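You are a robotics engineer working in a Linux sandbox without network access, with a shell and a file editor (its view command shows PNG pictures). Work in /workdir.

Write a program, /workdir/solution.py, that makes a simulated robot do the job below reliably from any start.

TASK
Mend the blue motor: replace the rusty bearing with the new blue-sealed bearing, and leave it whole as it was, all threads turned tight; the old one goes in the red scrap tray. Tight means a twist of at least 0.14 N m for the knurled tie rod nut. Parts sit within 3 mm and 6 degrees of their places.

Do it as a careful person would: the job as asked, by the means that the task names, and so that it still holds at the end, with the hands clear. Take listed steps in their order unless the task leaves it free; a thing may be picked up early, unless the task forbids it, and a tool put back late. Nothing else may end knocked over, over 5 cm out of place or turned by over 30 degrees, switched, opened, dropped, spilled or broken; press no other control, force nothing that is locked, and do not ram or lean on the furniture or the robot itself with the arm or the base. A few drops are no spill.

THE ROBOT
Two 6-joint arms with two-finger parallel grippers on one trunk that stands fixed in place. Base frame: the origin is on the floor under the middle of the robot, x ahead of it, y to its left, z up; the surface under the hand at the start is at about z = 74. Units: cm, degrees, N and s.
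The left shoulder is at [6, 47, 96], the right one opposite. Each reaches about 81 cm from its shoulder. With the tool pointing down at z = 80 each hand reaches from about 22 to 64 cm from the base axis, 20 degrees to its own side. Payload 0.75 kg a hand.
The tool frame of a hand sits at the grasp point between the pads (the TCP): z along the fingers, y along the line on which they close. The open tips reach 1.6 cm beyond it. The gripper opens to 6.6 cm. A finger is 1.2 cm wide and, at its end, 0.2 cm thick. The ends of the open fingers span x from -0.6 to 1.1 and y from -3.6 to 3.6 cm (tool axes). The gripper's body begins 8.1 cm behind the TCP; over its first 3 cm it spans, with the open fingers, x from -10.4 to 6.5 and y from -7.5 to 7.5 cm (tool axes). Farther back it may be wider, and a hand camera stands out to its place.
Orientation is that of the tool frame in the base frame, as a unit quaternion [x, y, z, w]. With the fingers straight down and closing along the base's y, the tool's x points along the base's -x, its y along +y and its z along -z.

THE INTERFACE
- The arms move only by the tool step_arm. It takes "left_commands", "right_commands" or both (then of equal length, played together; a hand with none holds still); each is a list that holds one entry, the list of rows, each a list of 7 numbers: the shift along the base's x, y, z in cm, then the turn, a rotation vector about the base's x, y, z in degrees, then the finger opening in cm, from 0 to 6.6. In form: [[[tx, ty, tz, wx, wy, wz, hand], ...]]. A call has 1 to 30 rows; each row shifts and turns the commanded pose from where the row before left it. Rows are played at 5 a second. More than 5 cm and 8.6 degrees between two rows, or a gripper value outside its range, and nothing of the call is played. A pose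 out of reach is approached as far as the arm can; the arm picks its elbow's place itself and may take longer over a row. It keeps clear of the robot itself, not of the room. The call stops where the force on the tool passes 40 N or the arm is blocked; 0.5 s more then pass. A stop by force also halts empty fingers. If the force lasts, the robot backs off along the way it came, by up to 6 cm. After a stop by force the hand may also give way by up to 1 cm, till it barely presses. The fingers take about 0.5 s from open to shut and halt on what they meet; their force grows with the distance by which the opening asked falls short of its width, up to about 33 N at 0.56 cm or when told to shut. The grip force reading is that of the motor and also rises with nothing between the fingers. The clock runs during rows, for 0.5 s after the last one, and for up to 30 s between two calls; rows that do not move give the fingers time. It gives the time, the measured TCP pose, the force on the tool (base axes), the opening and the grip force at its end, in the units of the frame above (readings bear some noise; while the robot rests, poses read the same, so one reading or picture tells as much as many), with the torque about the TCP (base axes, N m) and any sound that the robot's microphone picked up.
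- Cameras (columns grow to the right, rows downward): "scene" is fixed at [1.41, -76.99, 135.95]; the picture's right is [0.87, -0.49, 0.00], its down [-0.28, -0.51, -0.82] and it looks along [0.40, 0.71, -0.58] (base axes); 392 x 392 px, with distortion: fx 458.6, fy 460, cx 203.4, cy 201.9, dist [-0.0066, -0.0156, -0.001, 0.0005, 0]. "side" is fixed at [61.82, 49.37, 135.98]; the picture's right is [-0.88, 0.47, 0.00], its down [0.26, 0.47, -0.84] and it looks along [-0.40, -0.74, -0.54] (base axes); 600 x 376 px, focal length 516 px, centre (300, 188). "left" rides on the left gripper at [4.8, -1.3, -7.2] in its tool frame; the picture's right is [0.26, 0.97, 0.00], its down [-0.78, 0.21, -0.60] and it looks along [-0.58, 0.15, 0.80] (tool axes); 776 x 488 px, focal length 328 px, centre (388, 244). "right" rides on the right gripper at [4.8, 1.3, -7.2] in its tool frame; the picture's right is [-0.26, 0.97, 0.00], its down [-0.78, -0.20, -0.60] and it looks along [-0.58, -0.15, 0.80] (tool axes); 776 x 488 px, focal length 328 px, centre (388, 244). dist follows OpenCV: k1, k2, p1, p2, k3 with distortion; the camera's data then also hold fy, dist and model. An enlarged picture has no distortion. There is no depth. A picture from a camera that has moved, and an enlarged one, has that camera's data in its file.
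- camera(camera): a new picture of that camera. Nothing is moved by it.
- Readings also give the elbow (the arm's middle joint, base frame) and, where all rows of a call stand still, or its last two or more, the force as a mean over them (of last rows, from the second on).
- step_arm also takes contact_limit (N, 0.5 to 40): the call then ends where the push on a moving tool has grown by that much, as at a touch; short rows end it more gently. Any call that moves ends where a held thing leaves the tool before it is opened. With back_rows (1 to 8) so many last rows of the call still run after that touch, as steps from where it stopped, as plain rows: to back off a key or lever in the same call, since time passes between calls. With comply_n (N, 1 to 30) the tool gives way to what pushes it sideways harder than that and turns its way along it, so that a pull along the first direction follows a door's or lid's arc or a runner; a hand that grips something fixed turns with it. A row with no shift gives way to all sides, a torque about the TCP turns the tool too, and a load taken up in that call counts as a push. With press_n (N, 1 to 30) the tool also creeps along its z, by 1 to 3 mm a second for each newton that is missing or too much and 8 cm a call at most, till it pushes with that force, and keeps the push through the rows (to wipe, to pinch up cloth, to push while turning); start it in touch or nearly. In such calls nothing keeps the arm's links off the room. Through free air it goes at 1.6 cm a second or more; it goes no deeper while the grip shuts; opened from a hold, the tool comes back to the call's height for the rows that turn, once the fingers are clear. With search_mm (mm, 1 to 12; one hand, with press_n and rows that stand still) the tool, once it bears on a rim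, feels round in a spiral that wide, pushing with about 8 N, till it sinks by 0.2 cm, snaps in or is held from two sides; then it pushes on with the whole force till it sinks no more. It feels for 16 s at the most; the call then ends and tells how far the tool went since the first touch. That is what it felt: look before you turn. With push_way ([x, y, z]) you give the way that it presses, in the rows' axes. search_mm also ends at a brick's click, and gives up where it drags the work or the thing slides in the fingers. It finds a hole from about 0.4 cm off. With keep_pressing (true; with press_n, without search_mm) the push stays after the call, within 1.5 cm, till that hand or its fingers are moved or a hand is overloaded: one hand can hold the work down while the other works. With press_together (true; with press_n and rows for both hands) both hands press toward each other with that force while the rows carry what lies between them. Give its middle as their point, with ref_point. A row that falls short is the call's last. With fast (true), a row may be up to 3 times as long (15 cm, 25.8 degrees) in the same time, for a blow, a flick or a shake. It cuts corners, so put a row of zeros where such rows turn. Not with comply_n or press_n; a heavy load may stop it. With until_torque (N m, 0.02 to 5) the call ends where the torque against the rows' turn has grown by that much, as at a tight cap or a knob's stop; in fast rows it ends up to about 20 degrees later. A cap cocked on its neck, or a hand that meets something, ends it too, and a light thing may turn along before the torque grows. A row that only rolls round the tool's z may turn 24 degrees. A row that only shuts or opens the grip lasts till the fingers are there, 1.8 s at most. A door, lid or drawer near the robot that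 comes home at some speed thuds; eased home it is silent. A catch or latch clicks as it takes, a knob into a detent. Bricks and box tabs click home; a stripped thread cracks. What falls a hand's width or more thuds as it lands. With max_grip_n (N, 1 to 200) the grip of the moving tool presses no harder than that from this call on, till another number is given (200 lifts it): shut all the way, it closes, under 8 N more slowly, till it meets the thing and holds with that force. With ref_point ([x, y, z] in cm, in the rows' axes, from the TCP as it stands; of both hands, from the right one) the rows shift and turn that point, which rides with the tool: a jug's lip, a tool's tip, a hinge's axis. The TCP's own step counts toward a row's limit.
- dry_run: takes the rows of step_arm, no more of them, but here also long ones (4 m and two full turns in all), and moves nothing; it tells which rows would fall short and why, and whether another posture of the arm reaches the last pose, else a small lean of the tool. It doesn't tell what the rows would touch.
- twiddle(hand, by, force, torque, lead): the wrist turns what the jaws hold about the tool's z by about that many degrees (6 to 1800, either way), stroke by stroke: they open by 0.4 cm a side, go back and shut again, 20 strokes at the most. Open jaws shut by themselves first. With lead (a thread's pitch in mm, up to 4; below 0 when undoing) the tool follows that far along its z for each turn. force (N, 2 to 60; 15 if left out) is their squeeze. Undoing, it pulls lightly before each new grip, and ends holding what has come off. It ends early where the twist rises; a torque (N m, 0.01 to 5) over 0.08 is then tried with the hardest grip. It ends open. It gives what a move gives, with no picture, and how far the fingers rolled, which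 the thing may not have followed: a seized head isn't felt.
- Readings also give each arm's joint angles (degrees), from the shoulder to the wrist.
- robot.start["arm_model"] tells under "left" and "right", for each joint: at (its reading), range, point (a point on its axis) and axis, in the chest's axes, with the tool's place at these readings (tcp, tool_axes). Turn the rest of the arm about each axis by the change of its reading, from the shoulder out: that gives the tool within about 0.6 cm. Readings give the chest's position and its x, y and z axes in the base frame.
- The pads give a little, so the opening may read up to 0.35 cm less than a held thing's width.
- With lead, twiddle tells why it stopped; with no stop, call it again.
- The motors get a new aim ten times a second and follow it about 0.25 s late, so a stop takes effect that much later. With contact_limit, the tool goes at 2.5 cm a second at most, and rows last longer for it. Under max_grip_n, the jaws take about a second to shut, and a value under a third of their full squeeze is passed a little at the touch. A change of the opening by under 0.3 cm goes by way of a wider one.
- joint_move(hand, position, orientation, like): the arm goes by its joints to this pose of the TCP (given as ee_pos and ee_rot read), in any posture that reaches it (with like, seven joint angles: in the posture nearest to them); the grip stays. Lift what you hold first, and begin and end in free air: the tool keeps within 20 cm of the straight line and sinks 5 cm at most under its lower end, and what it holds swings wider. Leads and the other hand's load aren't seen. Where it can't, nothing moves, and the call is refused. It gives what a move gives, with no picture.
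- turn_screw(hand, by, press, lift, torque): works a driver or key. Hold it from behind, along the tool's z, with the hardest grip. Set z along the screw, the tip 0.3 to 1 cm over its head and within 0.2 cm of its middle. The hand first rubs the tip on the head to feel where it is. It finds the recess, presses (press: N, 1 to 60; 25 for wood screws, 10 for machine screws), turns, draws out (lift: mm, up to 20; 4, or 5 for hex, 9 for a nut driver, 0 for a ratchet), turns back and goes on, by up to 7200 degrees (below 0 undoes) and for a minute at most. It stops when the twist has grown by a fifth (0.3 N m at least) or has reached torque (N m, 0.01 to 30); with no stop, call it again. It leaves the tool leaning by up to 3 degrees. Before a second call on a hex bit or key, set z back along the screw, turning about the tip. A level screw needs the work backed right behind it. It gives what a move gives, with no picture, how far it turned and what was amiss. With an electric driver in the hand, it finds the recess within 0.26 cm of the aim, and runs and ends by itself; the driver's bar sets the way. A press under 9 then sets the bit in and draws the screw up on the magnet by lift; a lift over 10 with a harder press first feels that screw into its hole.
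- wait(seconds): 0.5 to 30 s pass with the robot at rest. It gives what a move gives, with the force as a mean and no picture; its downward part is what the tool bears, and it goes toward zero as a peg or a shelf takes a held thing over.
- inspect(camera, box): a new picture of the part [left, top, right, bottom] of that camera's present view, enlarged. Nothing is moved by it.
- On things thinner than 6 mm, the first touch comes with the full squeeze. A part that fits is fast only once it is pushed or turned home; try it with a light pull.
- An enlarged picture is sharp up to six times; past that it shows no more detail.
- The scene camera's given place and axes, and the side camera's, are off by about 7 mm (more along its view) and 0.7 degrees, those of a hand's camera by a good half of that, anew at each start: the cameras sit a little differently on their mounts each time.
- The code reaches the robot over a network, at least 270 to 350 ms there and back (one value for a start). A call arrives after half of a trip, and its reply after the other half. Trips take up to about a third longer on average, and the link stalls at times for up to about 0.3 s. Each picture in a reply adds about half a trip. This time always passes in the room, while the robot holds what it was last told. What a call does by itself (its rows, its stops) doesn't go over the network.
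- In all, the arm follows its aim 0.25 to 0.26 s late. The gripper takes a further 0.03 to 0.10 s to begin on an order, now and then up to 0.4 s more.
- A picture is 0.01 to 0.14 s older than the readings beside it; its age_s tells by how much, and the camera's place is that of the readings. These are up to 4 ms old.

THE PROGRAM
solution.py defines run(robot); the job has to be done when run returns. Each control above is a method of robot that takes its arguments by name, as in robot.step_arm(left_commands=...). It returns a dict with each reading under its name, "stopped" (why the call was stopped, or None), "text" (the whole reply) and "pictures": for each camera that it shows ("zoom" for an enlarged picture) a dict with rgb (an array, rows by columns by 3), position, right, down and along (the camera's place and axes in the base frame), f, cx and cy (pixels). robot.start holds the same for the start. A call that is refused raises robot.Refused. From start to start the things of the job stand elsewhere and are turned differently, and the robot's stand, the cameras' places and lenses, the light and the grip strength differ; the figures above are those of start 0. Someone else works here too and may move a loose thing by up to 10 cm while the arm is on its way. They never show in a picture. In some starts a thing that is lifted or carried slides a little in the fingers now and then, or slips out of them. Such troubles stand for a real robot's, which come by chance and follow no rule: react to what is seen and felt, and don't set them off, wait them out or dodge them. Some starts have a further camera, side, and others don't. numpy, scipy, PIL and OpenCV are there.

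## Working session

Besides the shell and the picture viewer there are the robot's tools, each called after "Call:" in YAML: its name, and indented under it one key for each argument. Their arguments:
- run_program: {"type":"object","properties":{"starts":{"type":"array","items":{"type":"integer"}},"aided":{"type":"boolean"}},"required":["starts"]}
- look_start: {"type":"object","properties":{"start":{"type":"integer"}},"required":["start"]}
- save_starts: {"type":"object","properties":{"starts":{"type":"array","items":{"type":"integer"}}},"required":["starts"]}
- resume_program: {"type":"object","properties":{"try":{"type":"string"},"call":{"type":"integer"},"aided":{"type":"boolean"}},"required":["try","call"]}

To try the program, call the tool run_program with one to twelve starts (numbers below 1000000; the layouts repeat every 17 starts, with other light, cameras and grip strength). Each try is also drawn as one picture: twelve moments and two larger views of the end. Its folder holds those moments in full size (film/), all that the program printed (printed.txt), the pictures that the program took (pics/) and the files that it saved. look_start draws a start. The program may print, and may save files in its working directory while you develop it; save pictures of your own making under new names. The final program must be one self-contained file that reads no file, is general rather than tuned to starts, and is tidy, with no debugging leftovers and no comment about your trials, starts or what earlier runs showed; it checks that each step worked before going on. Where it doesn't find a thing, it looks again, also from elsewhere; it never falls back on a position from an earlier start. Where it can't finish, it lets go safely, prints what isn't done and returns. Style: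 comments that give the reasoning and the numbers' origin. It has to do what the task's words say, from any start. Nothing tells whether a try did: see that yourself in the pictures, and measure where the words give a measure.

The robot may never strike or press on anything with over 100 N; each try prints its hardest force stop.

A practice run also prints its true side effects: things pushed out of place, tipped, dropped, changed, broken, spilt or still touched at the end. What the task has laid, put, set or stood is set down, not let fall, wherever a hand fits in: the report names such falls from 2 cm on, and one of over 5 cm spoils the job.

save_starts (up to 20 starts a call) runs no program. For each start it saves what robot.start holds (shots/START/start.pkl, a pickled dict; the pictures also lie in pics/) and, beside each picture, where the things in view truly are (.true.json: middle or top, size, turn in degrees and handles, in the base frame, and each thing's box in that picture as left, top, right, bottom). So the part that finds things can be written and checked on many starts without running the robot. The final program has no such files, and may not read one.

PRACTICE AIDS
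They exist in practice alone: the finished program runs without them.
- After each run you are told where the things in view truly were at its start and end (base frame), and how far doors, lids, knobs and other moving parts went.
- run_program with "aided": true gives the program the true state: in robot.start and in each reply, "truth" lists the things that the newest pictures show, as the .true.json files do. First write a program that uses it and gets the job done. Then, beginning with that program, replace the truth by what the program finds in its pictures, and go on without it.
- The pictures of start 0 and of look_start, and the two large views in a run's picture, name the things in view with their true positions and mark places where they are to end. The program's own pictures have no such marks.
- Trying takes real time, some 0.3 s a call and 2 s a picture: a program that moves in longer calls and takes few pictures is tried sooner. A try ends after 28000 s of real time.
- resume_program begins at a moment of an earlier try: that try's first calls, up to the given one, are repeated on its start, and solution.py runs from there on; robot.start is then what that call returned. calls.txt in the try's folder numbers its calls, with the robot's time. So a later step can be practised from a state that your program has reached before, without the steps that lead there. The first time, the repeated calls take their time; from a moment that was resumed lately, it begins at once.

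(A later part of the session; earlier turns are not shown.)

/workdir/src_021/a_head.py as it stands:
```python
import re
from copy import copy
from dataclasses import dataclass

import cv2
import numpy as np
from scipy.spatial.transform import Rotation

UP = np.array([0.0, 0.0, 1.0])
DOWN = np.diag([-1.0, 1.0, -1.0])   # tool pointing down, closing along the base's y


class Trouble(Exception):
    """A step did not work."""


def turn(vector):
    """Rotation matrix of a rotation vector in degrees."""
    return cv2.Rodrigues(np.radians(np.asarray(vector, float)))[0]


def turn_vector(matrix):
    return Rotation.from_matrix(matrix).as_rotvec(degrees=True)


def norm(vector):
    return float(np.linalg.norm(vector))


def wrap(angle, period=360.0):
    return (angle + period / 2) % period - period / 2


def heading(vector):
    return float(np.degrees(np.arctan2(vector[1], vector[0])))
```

```bash
cd /workdir && ls && wc -l src/* dev/*.py && cat src/a_head.py src/b_arm.py
```

```text
dev
pics
runs
shots
solution.py
src
src_021
start0
    34 src/a_head.py
   160 src/b_arm.py
   113 src/c_view.py
   132 src/d_fit.py
   121 src/e_shapes.py
    95 src/f_hand.py
    78 src/g_bench.py
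   517 src/h_job.py
    35 dev/base0.py
   134 dev/base1.py
    10 dev/brief.py
     4 dev/build.py
    33 dev/cal1.py
    51 dev/cal2.py
    13 dev/cal3.py
    15 dev/cal4.py
    17 dev/cal5.py
    60 dev/ex.py
    32 dev/exp1.py
    46 dev/fing.py
    22 dev/fr1.py
    10 dev/fr2.py
    89 dev/hook.py
    24 dev/kin0.py
    31 dev/lib.py
    28 dev/mod1.py
    15 dev/mont.py
    29 dev/pfit.py
    15 dev/plot.py
    17 dev/q1.py
     6 dev/q2.py
    17 dev/rec.py
    27 dev/spy.py
    12 dev/st1.py
    29 dev/stop1.py
     7 dev/t1.py
    15 dev/t2.py
    23 dev/t3.py
    31 dev/t4.py
    27 dev/t5.py
    13 dev/t6.py
    30 dev/trace.py
    31 dev/vis0.py
  2248 total
from copy import copy
from dataclasses import dataclass

import cv2
import numpy as np
from scipy.spatial.transform import Rotation

UP = np.array([0.0, 0.0, 1.0])
DOWN = np.diag([-1.0, 1.0, -1.0])   # tool pointing down, closing along the base's y


class Trouble(Exception):
    """A step did not work."""


def turn(vector):
    """Rotation matrix of a rotation vector in degrees."""
    return cv2.Rodrigues(np.radians(np.asarray(vector, float)))[0]


def turn_vector(matrix):
    return Rotation.from_matrix(matrix).as_rotvec(degrees=True)


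def norm(vector):
    return float(np.linalg.norm(vector))


def wrap(angle, period=360.0):
    return (angle + period / 2) % period - period / 2


def heading(vector):
    return float(np.degrees(np.arctan2(vector[1], vector[0])))
class Chain:
    """Kinematics of one arm, from the robot's own arm model."""

    def __init__(self, start, side):
        model = start["arm_model"][side]
        chest = np.array(start["chest position"], float)
        self.home = np.array(model["at"], float)[JOINTS]
        self.points = np.array(model["point"], float)[JOINTS] + chest
        axes = np.array(model["axis"], float)[JOINTS]
        self.axes = axes / np.linalg.norm(axes, axis=1)[:, None]
        self.tcp = np.array(model["tcp"], float) + chest
        self.tool = Rotation.from_matrix(np.array(model["tool_axes"], float).T).as_matrix()
        self.shoulder = self.points[1]

    def forward(self, q):
        """Place, orientation and Jacobian (cm and degrees per degree) of the tool."""
        rot, shift, axes, points = np.eye(3), np.zeros(3), [], []
        for axis, point, angle in zip(self.axes, self.points, q - self.home):
            axes.append(rot @ axis)
            points.append(rot @ point + shift)
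            step = turn(axis * angle)
            shift = shift + rot @ (point - step @ point)
            rot = rot @ step
        place, axes = rot @ self.tcp + shift, np.array(axes)
        levers = np.cross(axes, place - np.array(points)).T
        return place, rot @ self.tool, np.vstack([np.radians(levers), axes.T])

    def inverse(self, place, rot, q):
        q = np.array(q, float)
        for _ in range(40):
            now, now_rot, jacobian = self.forward(q)
            miss = np.r_[place - now, turn_vector(rot @ now_rot.T)]
            if np.abs(miss).max() < 1e-3:
                break
            step = np.linalg.solve(jacobian.T @ jacobian + 1e-5 * np.eye(6), jacobian.T @ miss)
            q += step * min(1.0, 12.0 / np.abs(step).max())
            q[2] = max(q[2], STRAIGHTEST_ELBOW)
        return q


JOINTS = [0, 1, 3, 4, 5, 6]   # the third of the seven readings is no joint of this arm
STRAIGHTEST_ELBOW = 6.0
SAG = np.array([0.0, 2.4, 1.3, 0.0, 4.0, 0.0])
FRICTION = np.array([0.13, 0.10, 0.42, 0.17, 0.15, 0.15])
FRICTION_BY_LEVER = np.array([0.0, 1.45, 0.0, 0.0, 0.0, 0.0])
GIVE = np.degrees(1.0 / np.array([65.0, 400.0, 300.0, 15.0, 55.0, 15.0]))
WORTH_MOVING = np.array([0.05, 0.06, 0.08, 0.15, 0.12, 0.25])
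LEARNING = np.array([0.3, 0.6, 0.6, 0.3, 0.3, 0.2])


class Arm:
    """One arm: moves that make up for the sag and the friction of its joints."""

    def __init__(self, robot, side):
        self.robot, self.side = robot, side
        self.chain = Chain(robot.start, side)
        self.lag = {-1: np.zeros(6), 1: np.zeros(6)}
        self.aim, self.opening, self.clicks = None, 6.6, 0
        self.read(robot.start)

    def read(self, reply):
        value = lambda name: np.array(reply[f"{self.side}_{name}"], float)
        self.place = value("ee_pos")
        self.rot = Rotation.from_quat(value("ee_rot")).as_matrix()
        self.joints = value("joint angles")
        self.q = self.chain.inverse(self.place, self.rot, self.joints[JOINTS])
        self.width = float(value("gripper_width"))
        self.force = value("mean force" if f"{self.side}_mean force" in reply else "force")
        self.torque = value("ft_torque")
        self.stopped = reply.get("stopped")
        self.clicks += "click" in str(reply.get("heard"))

    def jump(self, place, rot, **options):
        """Go by the joints. This also sets the robot's commanded pose outright."""
        place = np.round(place, 2)
        self.read(self.robot.joint_move(hand=self.side, position=place.tolist(),
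                                        orientation=Rotation.from_matrix(rot).as_quat().tolist(), **options))
        self.aim = None if self.stopped else (place, rot)

    def anchor(self):
        """After a stop the commanded pose isn't known: command the one that holds the arm where it is."""
        try:
            self.jump(*self.aim_for(self.q), like=self.joints.tolist())
        except self.robot.Refused:
            self.aim = None
        return self.aim or self.aim_for(self.q)

    def play(self, poses, **options):
        """Command these (place, orientation, opening) in turn. False if the robot stopped."""
        rows, aims = [], [self.aim or self.anchor()]
        for place, rot, opening in poses:
            shift, spin = place - aims[-1][0], turn_vector(rot @ aims[-1][1].T)
            pure_roll = norm(shift) < 0.01 and norm(np.cross(spin, rot[:, 2])) < 0.05
            parts = int(max(1, np.ceil(norm(shift) / 4.8), np.ceil(norm(spin) / (23.95 if pure_roll else 8.4))))
            for left in range(parts, 0, -1):
                # The robot takes rows in hundredths; left unrounded, its commanded pose drifts off ours.
                old_place, old_rot = aims[-1]
                row = np.round(np.r_[place - old_place, turn_vector(rot @ old_rot.T)] / left, 2)
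                rows.append([*row.tolist(), round(opening, 2)])
                aims.append((old_place + row[:3], turn(row[3:]) @ old_rot))
        for first in range(0, len(rows), 30):
            batch = rows[first:first + 30]
            self.read(self.robot.step_arm(**{f"{self.side}_commands": [batch]}, **options))
            self.aim, self.opening = None if self.stopped else aims[first + len(batch)], batch[-1][6]
            if self.stopped:
                return False
        return True

    def lead(self, q, way, push=None):
        """How far the joints' aims must lie beyond q for them to get there, moving that way."""
        levers = np.degrees(self.chain.forward(q)[2][:3]) / 100.0
        friction = FRICTION + FRICTION_BY_LEVER * np.abs(levers[2])
        learnt = (self.lag[1] * (1 + way) + self.lag[-1] * (1 - way)) / 2
        lead = SAG * levers[2] + friction * way + learnt
        return lead if push is None else lead + GIVE * (levers.T @ push)

    def aim_for(self, q, way=np.zeros(6), push=None):
        return self.chain.forward(q + self.lead(q, way, push))[:2]

    def glide(self, place, rot=None, pace=2.5, push=None, opening=None, rest=1, learn=False, **options):
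        """One straight move, of at most pace cm a row, that ends gently."""
        place = np.array(place, float)
        rot = self.rot if rot is None else rot
        opening = self.opening if opening is None else opening
        origin, origin_rot, origin_q = self.place, self.rot, self.q
        spin = turn_vector(rot @ origin_rot.T)
        count = int(max(1, np.ceil(norm(place - origin) / pace), np.ceil(norm(spin) / 7.5)))
        shares = np.cumsum([0.5] + [1.0] * (count - 1) + [0.3, 0.2] if count > 1 else [0.6, 0.4]) / count
        shares /= shares[-1]
        poses, q, passed, way = [], origin_q, origin_q, np.zeros(6)
        for share in shares:
            q = self.chain.inverse(origin + share * (place - origin), turn(share * spin) @ origin_rot, q)
            moving = np.abs(q - passed) > WORTH_MOVING
            way, passed = np.where(moving, np.sign(q - passed), way), np.where(moving, q, passed)
            poses.append((*self.aim_for(q, way, push), opening))
        done = self.play(poses + poses[-1:] * rest, **options)
        if done and learn:
            for sign in (-1, 1):
                self.lag[sign] = np.clip(self.lag[sign] + LEARNING * (q - self.q) * (way == sign), -0.6, 0.6)
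        return done

    def move(self, place, rot, within=None, **options):
        """A move through free air, corrected until the tool lies within so many cm of the place."""
        for _ in range(4 if within else 1):
            if not self.glide(place, rot, learn=bool(within), **options):
                raise Trouble(f"the {self.side} arm was stopped: {self.stopped}")
            miss = norm((self.place - place) * [1.0, 1.0, 0.6])
            if not within or miss < within and norm(turn_vector(rot @ self.rot.T)) < 0.8:
                return
            if miss > 1.0:
                raise Trouble(f"the {self.side} arm stays {miss:.1f} cm off its aim")

    def grip(self, opening, rows=3, roll=0.0, pace=23.9, push=None, squeeze=200.0):
        """Open or shut the fingers, then roll anticlockwise (seen from above) about the tool's axis."""
        place, rot = self.aim_for(self.q, push=push)
        count = int(np.ceil(abs(roll) / pace))
        poses = [(place, rot, self.opening)] + [(place, rot, opening)] * rows
        poses += [(place, turn(-rot[:, 2] * roll * k / count) @ rot, opening) for k in range(1, count + 1)]
        if not self.play(poses, max_grip_n=squeeze):
            raise Trouble(f"the {self.side} arm was stopped: {self.stopped}")
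```

```bash
cd /workdir && cat src/c_view.py src/d_fit.py
```

```text
class Pose:
    """A frame: for a part, the middle of its foot with z along its axis."""

    def __init__(self, place, rot=np.eye(3), quality=1.0):
        self.place, self.rot, self.quality = np.array(place, float), rot, quality

    def at(self, points):
        return np.asarray(points, float) @ self.rot.T + self.place

    def __matmul__(self, inner):
        return Pose(self.at(inner.place), self.rot @ inner.rot, inner.quality)

    def inverse(self):
        return Pose(-self.place @ self.rot, self.rot.T)

    def shifted(self, shift):
        return Pose(self.place + shift, self.rot, self.quality)

    def spun(self, angle):
        return Pose(self.place, self.rot @ turn(UP * angle), self.quality)

    def tilt(self):
        return float(np.degrees(np.arccos(np.clip(self.rot[2, 2], -1.0, 1.0))))

    def levelling(self):
        """The least turn that stands this frame upright."""
        axis = np.cross(self.rot[:, 2], UP)
        return turn(axis / max(norm(axis), 1e-9) * self.tilt())


def camera_pose(picture):
    axes = np.array([picture["right"], picture["down"], picture["along"]], float)
    return Pose(picture["position"], Rotation.from_matrix(axes.T).as_matrix())


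class View:
    """A picture with its camera. The fixed cameras' distortion is about a pixel and is left out."""

    def __init__(self, picture, camera=None):
        camera = camera or camera_pose(picture)
        self.rgb = np.asarray(picture["rgb"], np.float32)
        self.place, self.axes = camera.place, camera.rot.T
        self.f, self.centre = float(picture["f"]), np.array([picture["cx"], picture["cy"]], float)
        self.open = np.ones(self.rgb.shape[:2], np.float32)
        self.blurs = {}

    def project(self, points):
        local = (points - self.place) @ self.axes.T
        return self.centre + self.f * local[..., :2] / np.maximum(local[..., 2:], 0.5)

    def blurred(self, sigma):
        if sigma not in self.blurs:
            self.blurs[sigma] = cv2.GaussianBlur(self.rgb, (0, 0), sigma)
        return self.blurs[sigma]

    def cover(self, corners):
        """Leave out what a convex body hides."""
        hull = cv2.convexHull(self.project(corners).astype(np.int32))
        cv2.fillConvexPoly(self.open, hull, 0.0)

    def shows(self, pixels):
        return sample(self.open, pixels, 0.0) > 0.99

    def tone(self, weights):
        """A mix of the colours' logarithms: its steps don't depend on brightness or colour cast."""
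        if "log" not in self.blurs:
            self.blurs["log"] = np.log(self.blurred(0.8) + 12.0)
        return np.where(self.open > 0, self.blurs["log"] @ np.asarray(weights, np.float32), np.float32("nan"))


def sample(image, pixels, outside=None):
    """Values of an image between its pixels."""
    flat = pixels.reshape(-1, 2) - 0.5
    grid = np.zeros((-(-len(flat) // 512) * 512, 2), np.float32)
    grid[:len(flat)] = np.clip(flat, -9.0, 2000.0)
    border = cv2.BORDER_REPLICATE if outside is None else cv2.BORDER_CONSTANT
    values = cv2.remap(image, grid.reshape(-1, 512, 2), None, cv2.INTER_LINEAR,
                       borderMode=border, borderValue=outside or 0.0)
    return values.reshape(len(grid), -1)[:len(flat)].reshape(pixels.shape[:-1] + image.shape[2:])


def grid(middle, reaches, step):
    """Points round a middle, as far as the reaches along x, y and z."""
    counts = np.ceil(np.asarray(reaches) / step)
    axes = [np.arange(-count, count + 1) for count in counts]
    return middle + np.stack(np.meshgrid(*axes, indexing="ij"), -1).reshape(-1, 3) * step


def scan(views, weights, inner, outer, places):
    """For each place, how clearly the tone drops from an outline's inner points to its outer ones."""
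    score = np.zeros(len(places))
    for view in views:
        tone = view.tone(weights)
        for pair in zip(inner, outer):
            high, low = (sample(tone, view.project(places + point), np.nan) for point in pair)
            step = np.nan_to_num(high - low)
            score += np.clip(step, -1.0, 1.0) + 0.05 * np.clip(step, 0.0, 2.0)
    return score / len(inner)


def find_edges(image, pixels, normals, contrasts, reach):
    """Offset and strength of the best edge along each normal."""
    steps = np.arange(-reach - 1.5, reach + 1.51, 0.5)
    profile = sample(image, pixels[:, None] + normals[:, None] * steps[:, None])
    slope, steps = profile[:, 2:] - profile[:, :-2], steps[1:-1]
    strength = np.where(contrasts.any(1)[:, None], np.einsum("nsc,nc->ns", slope, contrasts),
                        np.linalg.norm(slope, axis=2))
    peaks = (strength[:, 1:-1] >= strength[:, :-2]) & (strength[:, 1:-1] >= strength[:, 2:])
    best = np.argmax(strength[:, 1:-1] * peaks * np.exp(-0.5 * (steps[1:-1] / (0.7 * reach)) ** 2), axis=1)
    rows = np.arange(len(best))
    before, peak, after = (strength[rows, best + k] for k in range(3))
    fine = np.clip(0.25 * (before - after) / np.minimum(before - 2 * peak + after, -1e-6), -0.5, 0.5)
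    return steps[best + 1] + fine, peak * peaks[rows, best]
ANY = np.zeros(3)
BRIGHT = np.ones(3) / 3 ** 0.5
BLUE = np.array([-0.6, 0.0, 0.8])
YELLOW = np.array([0.55, 0.25, -0.8])
NEAR, FAR, BOTH = 1, -1, 0
CLEAR_EDGE = 5.0


def circle(radius, height, count):
    angles = (np.arange(count) + 0.25) * 2 * np.pi / count
    return np.c_[radius * np.cos(angles), radius * np.sin(angles), np.full(count, float(height))]


def ring(radius, height, contrast=ANY, half=BOTH, count=48, middle=(0.0, 0.0)):
    """A level circular edge; contrast is the change of colour across it, going outward."""
    out = circle(1.0, 0.0, count)
    return np.c_[out * radius + [*middle, height], np.cross(UP, out), out, np.tile([*contrast, half], (count, 1))]


def line(start, end, out, contrast=ANY, count=6):
    """A straight edge; contrast is the change of colour across it, going the way of out."""
    start, end = np.array(start, float), np.array(end, float)
    rest = np.r_[(end - start) / norm(end - start), out, contrast, BOTH]
    return np.c_[np.linspace(start, end, count), np.tile(rest, (count, 1))]


def spokes(inner, outer, width, height, contrast, angles, count=6):
    """Both edges of the tops of radial bars."""
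    edges = np.vstack([line([inner, side * width / 2, height], [outer, side * width / 2, height], [0, side, 0],
                            contrast, count) for side in (-1, 1)])
    return np.vstack([np.c_[(edges[:, :9].reshape(-1, 3) @ turn(UP * angle).T).reshape(-1, 9), edges[:, 9:]]
                      for angle in angles])


def hidden(points, eye, solids):
    """Which points lie behind one of the upright cylinders (radius, foot, top) on the part's axis."""
    behind = np.zeros(len(points), bool)
    way = eye - points
    for radius, foot, top in solids:
        ends = np.sort((np.array([foot + 0.02, top - 0.02]) - points[:, 2:]) / way[:, 2:], axis=1).clip(0.0, 1.0)
        nearest = -np.sum(points[:, :2] * way[:, :2], axis=1) / np.sum(way[:, :2] ** 2, axis=1)
        nearest = points[:, :2] + way[:, :2] * nearest.clip(ends[:, 0], ends[:, 1])[:, None]
        behind |= (ends[:, 1] > ends[:, 0]) & (np.linalg.norm(nearest, axis=1) < radius)
    return behind


def edges_in_view(view, edges, solids, pose):
    """The edge points that the picture should show: place, pixel, normal in the picture, contrast."""
    points = pose.at(edges[:, :3])
    pixels = view.project(points)
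    along = view.project(points + 0.01 * edges[:, 3:6] @ pose.rot.T) - pixels
    out = view.project(points + 0.01 * edges[:, 6:9] @ pose.rot.T) - pixels
    normals = along[:, ::-1] * [1.0, -1.0] / np.maximum(np.linalg.norm(along, axis=1), 1e-9)[:, None]
    normals *= np.sign(np.sum(normals * out, axis=1))[:, None]
    eye = pose.inverse().at(view.place)
    facing = np.sum((eye - edges[:, :3]) * edges[:, 6:9], axis=1) * edges[:, 12] >= 0
    seen = facing & view.shows(pixels) & ~hidden(edges[:, :3], eye, solids)
    return points[seen], pixels[seen], normals[seen], edges[seen, 9:12]


def fit_edges(view, edges, solids, guess, tilt_doubt, yaw_doubt=5.0, first_reach=0.25, grain=0.012):
    """Pull a model's edges onto the picture's. The quality is the share of them that met one."""
    pose = Pose(guess.place, guess.rot, 0.0)
    scale = view.f / max((pose.at(edges[:, :3].mean(axis=0)) - view.place) @ view.axes[2], 3.0)
    noise = max(0.5, grain * scale)
    image = view.blurred(round(float(np.clip(noise, 0.8, 3.0)), 1))
    doubts = np.array([1.0, 1.0, 1.0, tilt_doubt, tilt_doubt, yaw_doubt])
    for reach in np.geomspace(first_reach, 0.04 + 2 * grain, 7):
        points, pixels, normals, contrasts = edges_in_view(view, edges, solids, pose)
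        if len(points) < 20:
            return Pose(pose.place, pose.rot, 0.0)
        offsets, strengths = find_edges(image, pixels, normals, contrasts, max(2.0, reach * scale))
        strengths *= max(1.0, min(noise, 3.0))
        depths = (points - view.place) @ view.axes[2]
        sideways = np.sum(normals * (pixels - view.centre), axis=1) / view.f
        slopes = np.c_[normals, -sideways] @ view.axes * (view.f / depths)[:, None]
        jacobian = np.c_[slopes, np.radians(np.cross(points - pose.place, slopes))]
        drift = np.r_[pose.place - guess.place, turn_vector(pose.rot @ guess.rot.T)]
        step = np.zeros(6)
        for width in np.geomspace(max(noise, 0.4 * reach * scale), max(noise, 0.12 * reach * scale), 5):
            weights = np.clip(strengths / CLEAR_EDGE, 0.0, 1.0) / (1 + ((offsets - jacobian @ step) / width) ** 2) ** 2
            weights *= 30.0 / len(points) / noise ** 2
            step = np.linalg.solve(jacobian.T @ (jacobian * weights[:, None]) + np.diag(doubts ** -2),
                                   jacobian.T @ (weights * offsets) - drift / doubts ** 2)
        met = (np.abs(offsets - jacobian @ step) < 1.6 * noise) & (strengths > 0.4 * CLEAR_EDGE)
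        pose = Pose(pose.place + step[:3], turn(step[3:]) @ pose.rot, met.sum() / max(len(met), 0.3 * len(edges)))
    return pose


def best_spin(view, marks, solids, pose, angles):
    """The turn about its own axis that lays a part's marks on the picture's edges."""
    reach = max(1.0, 0.06 * view.f / norm(pose.place - view.place))

    def clearness(angle):
        _, pixels, normals, contrasts = edges_in_view(view, marks, solids, pose.spun(angle))
        if not len(pixels):
            return 0.0
        return np.clip(find_edges(view.blurred(0.8), pixels, normals, contrasts, reach)[1], 0.0, 2 * CLEAR_EDGE).sum()
    return pose.spun(max(angles, key=clearness))


def finger_edges(width):
    """The outline of both fingers as the hand's camera sees it, in the tool frame."""
    edges = []
    for side in (-1, 1):
        pad = side * (width / 2 + 0.01)
        near, far, back = np.array([[0.837, pad, 1.6], [-0.109, pad, 1.6], [0.837, pad + side * 0.223, 1.6]])
        up_pad, up_back = np.array([[-0.338, side * 0.088, -1.0], [0.209, side * 0.415, -1.0]])
        edges += [line(0.85 * near + 0.15 * far, 0.15 * near + 0.85 * far, [0, -side * 0.7, 0.7], BRIGHT, 8),
                  line(far + 0.1 * up_pad, far + 2.5 * up_pad, [-0.7, -side * 0.7, 0], BRIGHT, 14),
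                  line(back + 0.1 * up_back, back + 1.6 * up_back, [0.7, side * 0.7, 0], BRIGHT, 12)]
    return np.vstack(edges)


def finger_corners(width, side):
    """Corners of a convex body round one finger, in the tool frame."""
    corners = [(0.9, -0.03, 1.66), (-0.17, -0.03, 1.66), (0.9, 0.28, 1.66), (-0.17, 0.28, 1.66),
               (1.9, 0.3, -3.0), (-1.75, 0.3, -3.0), (1.9, 2.3, -3.0), (-1.75, 2.3, -3.0),
               (2.0, 5.5, -5.5), (-4.0, 5.5, -5.5), (-3.6, 0.45, -6.5)]
    return np.array([(x, side * (width / 2 + y), z) for x, y, z in corners])


def find_camera(picture, stated, width):
    """Where the hand's camera truly sits in the tool frame, from the fingers in its picture."""
    view, edges = View(picture, stated), finger_edges(width)
    view.rgb = np.clip(view.rgb.max(axis=2, keepdims=True), 35.0, 90.0).repeat(3, axis=2)
    places = grid(np.zeros(3), [1.5, 1.2, 1.8], 0.1)
    across = 0.15 * edges[:, 6:9]
    score = scan([view], -BRIGHT, edges[:, :3] - across, edges[:, :3] + across, places)
    fingers = fit_edges(view, edges, [], Pose(places[np.argmax(score)]), 0.2, 0.2, 0.15)
    camera = fingers.inverse() @ stated
    return Pose(camera.place, camera.rot, fingers.quality)
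```

```bash
cd /workdir && cat src/e_shapes.py src/f_hand.py src/g_bench.py
```

```text
@dataclass(eq=False)
class Shape:
    name: str
    radius: float
    height: float
    tone: tuple                  # weights of the colours' logarithms that make it stand out by 1 or more
    outline: tuple               # pairs of points, just inside and just outside
    spins: tuple = (0.0,)        # turns at which the outline is tried
    rim: np.ndarray = None       # the edges that are fitted first
    details: np.ndarray = None   # the other round edges
    marks: np.ndarray = None     # the edges that show its turn
    period: float = 0.0          # the marks repeat after so many degrees
    solids: tuple = ()           # what hides edges
    grain: float = 0.012         # how rough its edges are
    width: float = 0.0           # the opening read when it is held
    tip: float = 0.0             # height of the fingertips over its foot when it is held
    bite: float = 0.33           # the tool's x on its axis: the middle of the pads
    entry: float = 0.0           # height over its seat at which its foot meets the motor
    play: float = 0.2            # how far off its seat's axis it may come and still enter
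    clicks: bool = False
    levels: float = 0.0          # doubt of the tilt that a fit gives; 0 where it is too small to level by

    def grasp(self, yaw, lean):
        """The tool in the part's frame. It leans only about the closing line, so the pads lie flat."""
        rot = turn(UP * yaw) @ turn([0.0, -lean, 0.0]) @ DOWN
        bite = rot @ [self.bite, 0.0, 1.1]
        lowest = min(rot[2] @ [x, 0.0, 1.6] for x in (-0.11, 0.84))
        return Pose([-bite[0], -bite[1], self.tip - lowest], rot)


def round_outline(*rings, count=16):
    return tuple(np.vstack([circle(ring_[k], ring_[2], count) for ring_ in rings]) for k in (0, 1))


def straight_outline(corners, margin, count):
    """Pairs of points along the sides between these corners, which run anticlockwise round a flat face."""
    corners, pairs = np.array(corners, float), []
    normal = np.cross(corners[1] - corners[0], corners[2] - corners[1])
    for start, end in zip(corners, corners[1:]):
        out = np.cross(end - start, normal)
        points = start + np.linspace(0.15, 0.85, count)[:, None] * (end - start)
        pairs.append([points - margin * out / norm(out), points + margin * out / norm(out)])
    return tuple(np.concatenate(pairs, axis=1))


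COWL = Shape(
    "cowl", 6.15, 7.8, (-1.7, 0.0, 1.7), round_outline((5.5, 6.7, 6.4)),
    rim=ring(6.0, 6.46, -BLUE, FAR),
    details=np.vstack([ring(4.96, 6.24, BLUE, NEAR)]
                      + [ring(radius - 0.116, 6.5, BLUE, NEAR, 36) for radius in (2.32, 3.015, 3.71, 4.405)]
                      + [ring(radius + 0.116, 6.5, -BLUE, FAR, 36) for radius in (2.32, 3.015, 3.71, 4.405)]),
    marks=spokes(2.67, 4.06, 0.26, 6.5, -BLUE, range(0, 360, 30), 3), period=30.0, solids=((1.65, 6.3, 7.8),),
    width=3.28, tip=6.65, entry=6.0, clicks=True, levels=0.4)
FAN = Shape(
    "fan", 4.8, 2.7, (3.0, 3.0, -6.0), round_outline((4.2, 5.4, 0.3)),
    rim=np.vstack([ring(4.77, 0.33, -YELLOW, FAR), ring(4.77, 0.12, -YELLOW, NEAR)]),
    details=np.vstack([ring(1.185, 2.65, ANY, FAR, 24), ring(1.2, 2.65, -BRIGHT, NEAR, 24)]),
    marks=spokes(2.3, 4.4, 0.19, 1.4, -BRIGHT, range(0, 360, 45)), period=45.0, solids=((1.15, 0.0, 2.6),),
    width=2.23, tip=1.55, entry=2.1, clicks=True, levels=0.5)
NUT = Shape(
    "nut", 1.1, 2.05, (-2.5, 5.0, -2.5), round_outline((0.7, 1.5, 1.9), count=12),
    rim=np.vstack([ring(1.075, 1.96, -YELLOW, FAR, 71), ring(1.075, 0.96, -YELLOW, NEAR, 71)]),
    details=np.vstack([ring(0.317, 2.0, ANY, BOTH, 36), ring(1.045, 2.0, ANY, NEAR, 71)]), grain=0.025,
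    width=2.07, tip=0.75, bite=0.1, entry=1.35, play=0.12)
SHIELD = Shape(
    "end shield", 5.6, 2.0, (2.0, 2.0, 2.0), round_outline((5.2, 6.0, 0.55), (1.3, 0.4, 1.9)),
    rim=np.vstack([ring(5.62, 0.58, ANY, FAR), ring(5.62, 0.0, ANY, NEAR)]),
    details=np.vstack([ring(2.088, 1.93, ANY, FAR), ring(2.0, 1.93, ANY, NEAR), ring(0.767, 1.93, BRIGHT, NEAR, 24)]),
    marks=np.vstack([spokes(2.5, 4.8, 0.345, 0.65, BRIGHT, (50, 90, 130, 230, 270, 310))]
                    + [ring(0.333, 0.58, BRIGHT, count=12, middle=(x, 0.0)) for x in (-4.5, 4.5)]),
    period=180.0, solids=((1.95, 0.0, 1.85),), width=4.12, tip=0.85, entry=5.0, levels=0.4)
OLD_BEARING = Shape(
    "rusty bearing", 1.6, 1.0, (3.0, -3.0, 0.0), round_outline((1.15, 2.1, 0.9), (1.15, 0.2, 0.9), count=12),
    rim=np.vstack([ring(1.6, 0.93, ANY, FAR), ring(1.6, 0.0, ANY, NEAR)]),
    details=np.vstack([ring(1.4, 0.9, BRIGHT), ring(0.837, 0.9, -BRIGHT), ring(0.603, 0.9, ANY, NEAR)]),
    width=3.04, tip=0.2, entry=4.6, levels=1.0)
NEW_BEARING = Shape(
    "new bearing", 1.6, 1.0, (-1.25, -1.25, 2.5), round_outline((1.1, 1.8, 0.9), (1.1, 0.4, 0.9), count=12),
    rim=np.vstack([ring(1.372, 0.88, -BLUE), ring(0.85, 0.88, BLUE)]),
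    details=np.vstack([ring(1.6, 0.93, ANY, FAR), ring(1.6, 0.0, ANY, NEAR), ring(0.6, 0.88, ANY, NEAR)]),
    width=3.04, tip=0.2, entry=4.6, levels=0.8)
STATOR = Shape(
    "open motor", 4.5, 0.1, (-1.0, -1.0, -1.0), round_outline((3.8, 4.7, -0.1)),
    rim=ring(4.23, -0.1, BRIGHT, count=72), details=ring(2.17, -0.3, -BRIGHT), solids=((0.55, 0.0, 4.6),))
TRAY = Shape(
    "scrap tray", 7.8, 3.0, (1.3, -1.3, 0.0),
    straight_outline([(6, 5, 3), (-6, 5, 3), (-6, -5, 3), (6, -5, 3), (6, 5, 3)], 0.9, 4), tuple(range(0, 180, 12)))
MOTOR = Shape("motor", 9.5, 17.4, (-1.7, 0.0, 1.7),
              round_outline((4.5, 8.0, 16.0), (4.5, 8.0, 11.0), (4.5, 8.5, 5.0), count=12))
LEAFLET = Shape(
    "leaflet", 23.0, 26.5, (3.2, 1.5, -2.2),
    straight_outline([(5.5, 21, 26.5), (-9.4, 21, 0), (-9.4, -21, 0), (5.5, -21, 26.5)], 1.8, 8), tuple(range(-36, 37, 4)))


def spot(views, shape, places):
    """The place and turn at which a shape's outline stands out most."""
    best = Pose(places[0], quality=0.0)
    for spin in shape.spins:
        rot = turn(UP * spin)
        score = scan(views, shape.tone, shape.outline[0] @ rot.T, shape.outline[1] @ rot.T, places)
        if score.max() > best.quality:
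            best = Pose(places[np.argmax(score)], rot, float(score.max()))
    return best


def scan_step(shape):
    return norm(shape.outline[0][0] - shape.outline[1][0]) / 3


def fit_shape(view, shape, guess, tilt_doubt, spin_doubt, solids=()):
    """A part's pose from a rough one: first by its rim, then by all its edges."""
    solids = shape.solids + tuple(solids)
    rough = fit_edges(view, shape.rim, solids, guess, tilt_doubt, 0.1, 1.5 * scan_step(shape), 2 * shape.grain)
    edges = np.vstack([shape.rim, shape.details])
    pose = fit_edges(view, edges, solids, Pose(rough.place, guess.rot if tilt_doubt < 1 else rough.rot),
                     tilt_doubt, 0.1, 0.25, shape.grain)
    reach = min(spin_doubt, shape.period / 2)
    for _ in range(int(np.ceil(reach / 50.0))):
        pose = best_spin(view, shape.marks, solids, pose, np.arange(-reach, reach, 1.0))
        pose = fit_edges(view, np.vstack([edges, shape.marks]), solids, pose, tilt_doubt, 3.0, 0.15, shape.grain)
    return pose
WRIST = 19.97
EASY_REACH, FULL_REACH = 59.2, 60.2
BODY = np.array([(x, y, -8.1) for x in np.linspace(-10.4, 6.5, 6) for y in np.linspace(-7.5, 7.5, 6)]
                + [(x, y, -6.3) for x in (3.5, 6.5) for y in (-3.5, 0.0, 3.5)])


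class Hand(Arm):
    """An arm with its camera. Its poses are levelled: the slant of its readings is taken out."""

    def __init__(self, robot, side):
        super().__init__(robot, side)
        self.levellings = [(self.place, np.zeros(3), 4.0)]
        self.first_picture = robot.start["pictures"][side]
        self.stated_camera = self.tool.inverse() @ camera_pose(self.first_picture)
        self.camera = find_camera(self.first_picture, self.stated_camera, self.width)
        self.resting = False
        self.part = self.grasp = None

    @property
    def tool(self):
        return Pose(self.place, self.slant(self.place)[0] @ self.rot)

    def slant(self, place):
        """The turn from the read tool to the true one at a place, and its doubt, from the nearest levellings."""
        places, slants, doubts = map(np.array, zip(*self.levellings))
        doubts = np.hypot(doubts, np.linalg.norm(places - place, axis=1) / 15.0)
        return turn(turn(UP * self.azimuth(place)) @ np.average(slants, 0, doubts ** -4)), doubts.min()

    def holds(self, shape):
        return self.opening == 0.0 and abs(self.width - shape.width) < 0.3

    def azimuth(self, place):
        return heading(place - self.chain.shoulder)

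    def distance(self, place):
        return norm((place - self.chain.shoulder)[:2])

    def upright(self, place, roll=0.0):
        """The tool pointing down at a place; with no roll, its camera is on the shoulder's side."""
        return Pose(place, turn(UP * (self.azimuth(place) + roll)) @ DOWN)

    def roll(self, tool):
        return wrap(heading(np.cross(tool.rot[:, 1], UP)) - self.azimuth(tool.place))

    def stretch(self, tool):
        return norm(tool.place - WRIST * self.slant(tool.place)[0].T @ tool.rot[:, 2] - self.chain.shoulder)

    def corners(self, tool, opening):
        """Points on the outside of the fingers, the gripper's body and the camera."""
        fingers = [(x, side * (opening / 2 + 0.25 + 0.415 * back), 1.6 - back) for side in (-1, 1)
                   for back in (0.0, 1.5, 3.0, 5.0, 7.0) for x in (-0.2 - 0.34 * back, 0.9 + 0.21 * back)]
        return tool.at(np.vstack([fingers, BODY]))

    def go(self, tool, **options):
        """Move to a pose; at the end of its reach the tool leans outward about its tips as far as it must."""
        self.resting = False
        tips = tool.at([0.0, 0.0, 1.6])
        lean = turn(turn(UP * self.azimuth(tips)) @ [0.0, -0.25, 0.0])
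        for _ in range(160):
            if self.stretch(tool) <= FULL_REACH:
                break
            tool = Pose(tips + lean @ (tool.place - tips), lean @ tool.rot)
        else:
            raise Trouble(f"the {self.side} arm doesn't reach there")
        self.move(tool.place, self.slant(tool.place)[0].T @ tool.rot, **options)
        if self.part and not self.holds(self.part.shape):
            raise Trouble(f"the {self.part.shape.name} has left the fingers")

    def view(self, points=None):
        """A new picture, enlarged round these points, without what the fingers hide."""
        camera = self.tool @ self.camera
        size = np.array(np.shape(self.first_picture["rgb"])[1::-1])
        share = 1.0
        if points is not None:
            pixels = View(self.first_picture, camera).project(points).clip(0.0, size)
            share = max(1 / 6, *(np.ptp(pixels, axis=0) / size))
        if share > 0.9:
            picture = self.robot.camera(camera=self.side)["pictures"][self.side]
        else:
            corner = np.clip((pixels.min(axis=0) + pixels.max(axis=0) - share * size) / 2, 0.0, (1 - share) * size)
            box = [int(v) for v in (*corner, *(corner + share * size))]
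            picture = self.robot.inspect(camera=self.side, box=box)["pictures"]["zoom"]
        view = View(picture, camera)
        for side in (-1, 1):
            view.cover(self.tool.at(finger_corners(self.width, side)))
        return view

    def level(self, pose, doubt):
        """Learn the slant from how an upright part seems to lean. Gives the part's upright pose."""
        before = self.tool
        if doubt:
            slant = turn_vector(pose.levelling() @ before.rot @ self.rot.T)
            self.levellings.append((self.place, turn(-UP * self.azimuth(self.place)) @ slant, doubt))
        pose = self.tool @ before.inverse() @ pose
        return Pose(pose.place, pose.levelling() @ pose.rot, pose.quality)
SEEN = 0.45
TABLE = 74.0
PLATFORM_EDGE, PLATFORM_TOP = 18.0, 82.0
MOTOR_BODIES = ((10.0, 0.8), (9.3, 8.5), (6.6, 10.0), (4.8, 12.0), (1.5, 15.0))
SHAFT_TOP = 15.0


class Part:
    """A loose thing and what is known about it."""

    def __init__(self, shape, pose=None, on_motor=False):
        self.shape, self.pose, self.on_motor = shape, pose, on_motor
        self.seat = self.hand = None
        self.undone = 0.0
        self.not_at = []

    def hull(self, margin=0.0, pose=None):
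        radius = self.shape.radius + margin
        return (pose or self.pose).at(np.vstack([circle(radius, 0.0, 12), circle(radius, self.shape.height, 12)]))


class Bench:
    """What stands on the table, and where there is room."""

    def __init__(self):
        self.motor = self.leaflet = None
        self.parts, self.views = [], []

    def bodies(self, without=(), motor=True):
        """Upright cylinders (foot, radius, top) round all things but the leaflet."""
        bodies = [(part.pose.place, part.shape.radius, part.pose.place[2] + part.shape.height) for part in self.parts
                  if part.pose and part not in without and (motor or not part.on_motor)]
        if motor:
            bodies += [(self.motor.place, radius, self.motor.place[2] + top) for radius, top in MOTOR_BODIES]
        return bodies

    def gap(self, points, bodies):
        """How far these points keep from the bodies, the robot's platform and the leaflet's face."""
        gaps = [np.maximum(np.linalg.norm((points - foot)[:, :2], axis=1) - radius, points[:, 2] - top)
                for foot, radius, top in bodies]
        gaps.append(np.maximum(points[:, 0] - PLATFORM_EDGE, points[:, 2] - PLATFORM_TOP))
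        if self.leaflet:
            x, y, z = self.leaflet.inverse().at(points).T
            gaps.append(np.maximum(0.49 * z - 0.87 * (x + 10.0), np.abs(y) - 23.0))
        return float(np.min(gaps))

    def clear_height(self, start, end, hanging, radius, without):
        """How high the TCP must be between two places, with a load that hangs so far under it."""
        height, way = TABLE + hanging + 1.5, (end - start)[:2]
        for foot, body_radius, top in self.bodies(without):
            share = np.clip((foot - start)[:2] @ way / max(way @ way, 1e-6), 0.0, 1.0)
            gap = norm((foot - start)[:2] - share * way) - body_radius
            if gap < 14.0:
                height = max(height, top + 1.5 + (hanging if gap < radius + 1.5 else -5.0))
        return height

    def mask(self, view, without=()):
        """Leave the known things out of a picture."""
        view = copy(view)
        view.open = view.open.copy()
        for foot, radius, top in self.bodies(without):
            if top > foot[2] + 0.9 and radius != MOTOR_BODIES[1][0]:
                view.cover(foot + np.vstack([circle(radius + 0.3, 0.0, 12), circle(radius + 0.3, top - foot[2], 12)]))
        if self.leaflet:
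            view.cover(self.leaflet.at([(x, y, z) for y in (-23, 23) for x, z in ((-10, 0), (10, 0), (5, 28))]))
        return view

    def bare(self, place, radius):
        """Whether the overviews showed nothing but table round this place."""
        points = place + np.vstack([circle(ring_, 0.0, int(5 * ring_)) for ring_ in np.arange(0.7, radius, 1.0)])
        bare = np.zeros(len(points), bool)
        for view in self.views:
            image, around = view.blurred(0.8), view.project(grid(self.motor.place, [24, 24, 0], 3.0))
            table = np.median(sample(image, around)[view.shows(around)], axis=0)
            pixels = view.project(points)
            ratio = np.log((sample(image, pixels) + 12.0) / (table + 12.0))
            bare |= view.shows(pixels) & (np.ptp(ratio, axis=1) < 0.12) & (np.abs(ratio.mean(axis=1)) < 0.45)
        return bare.mean() > 0.97
```

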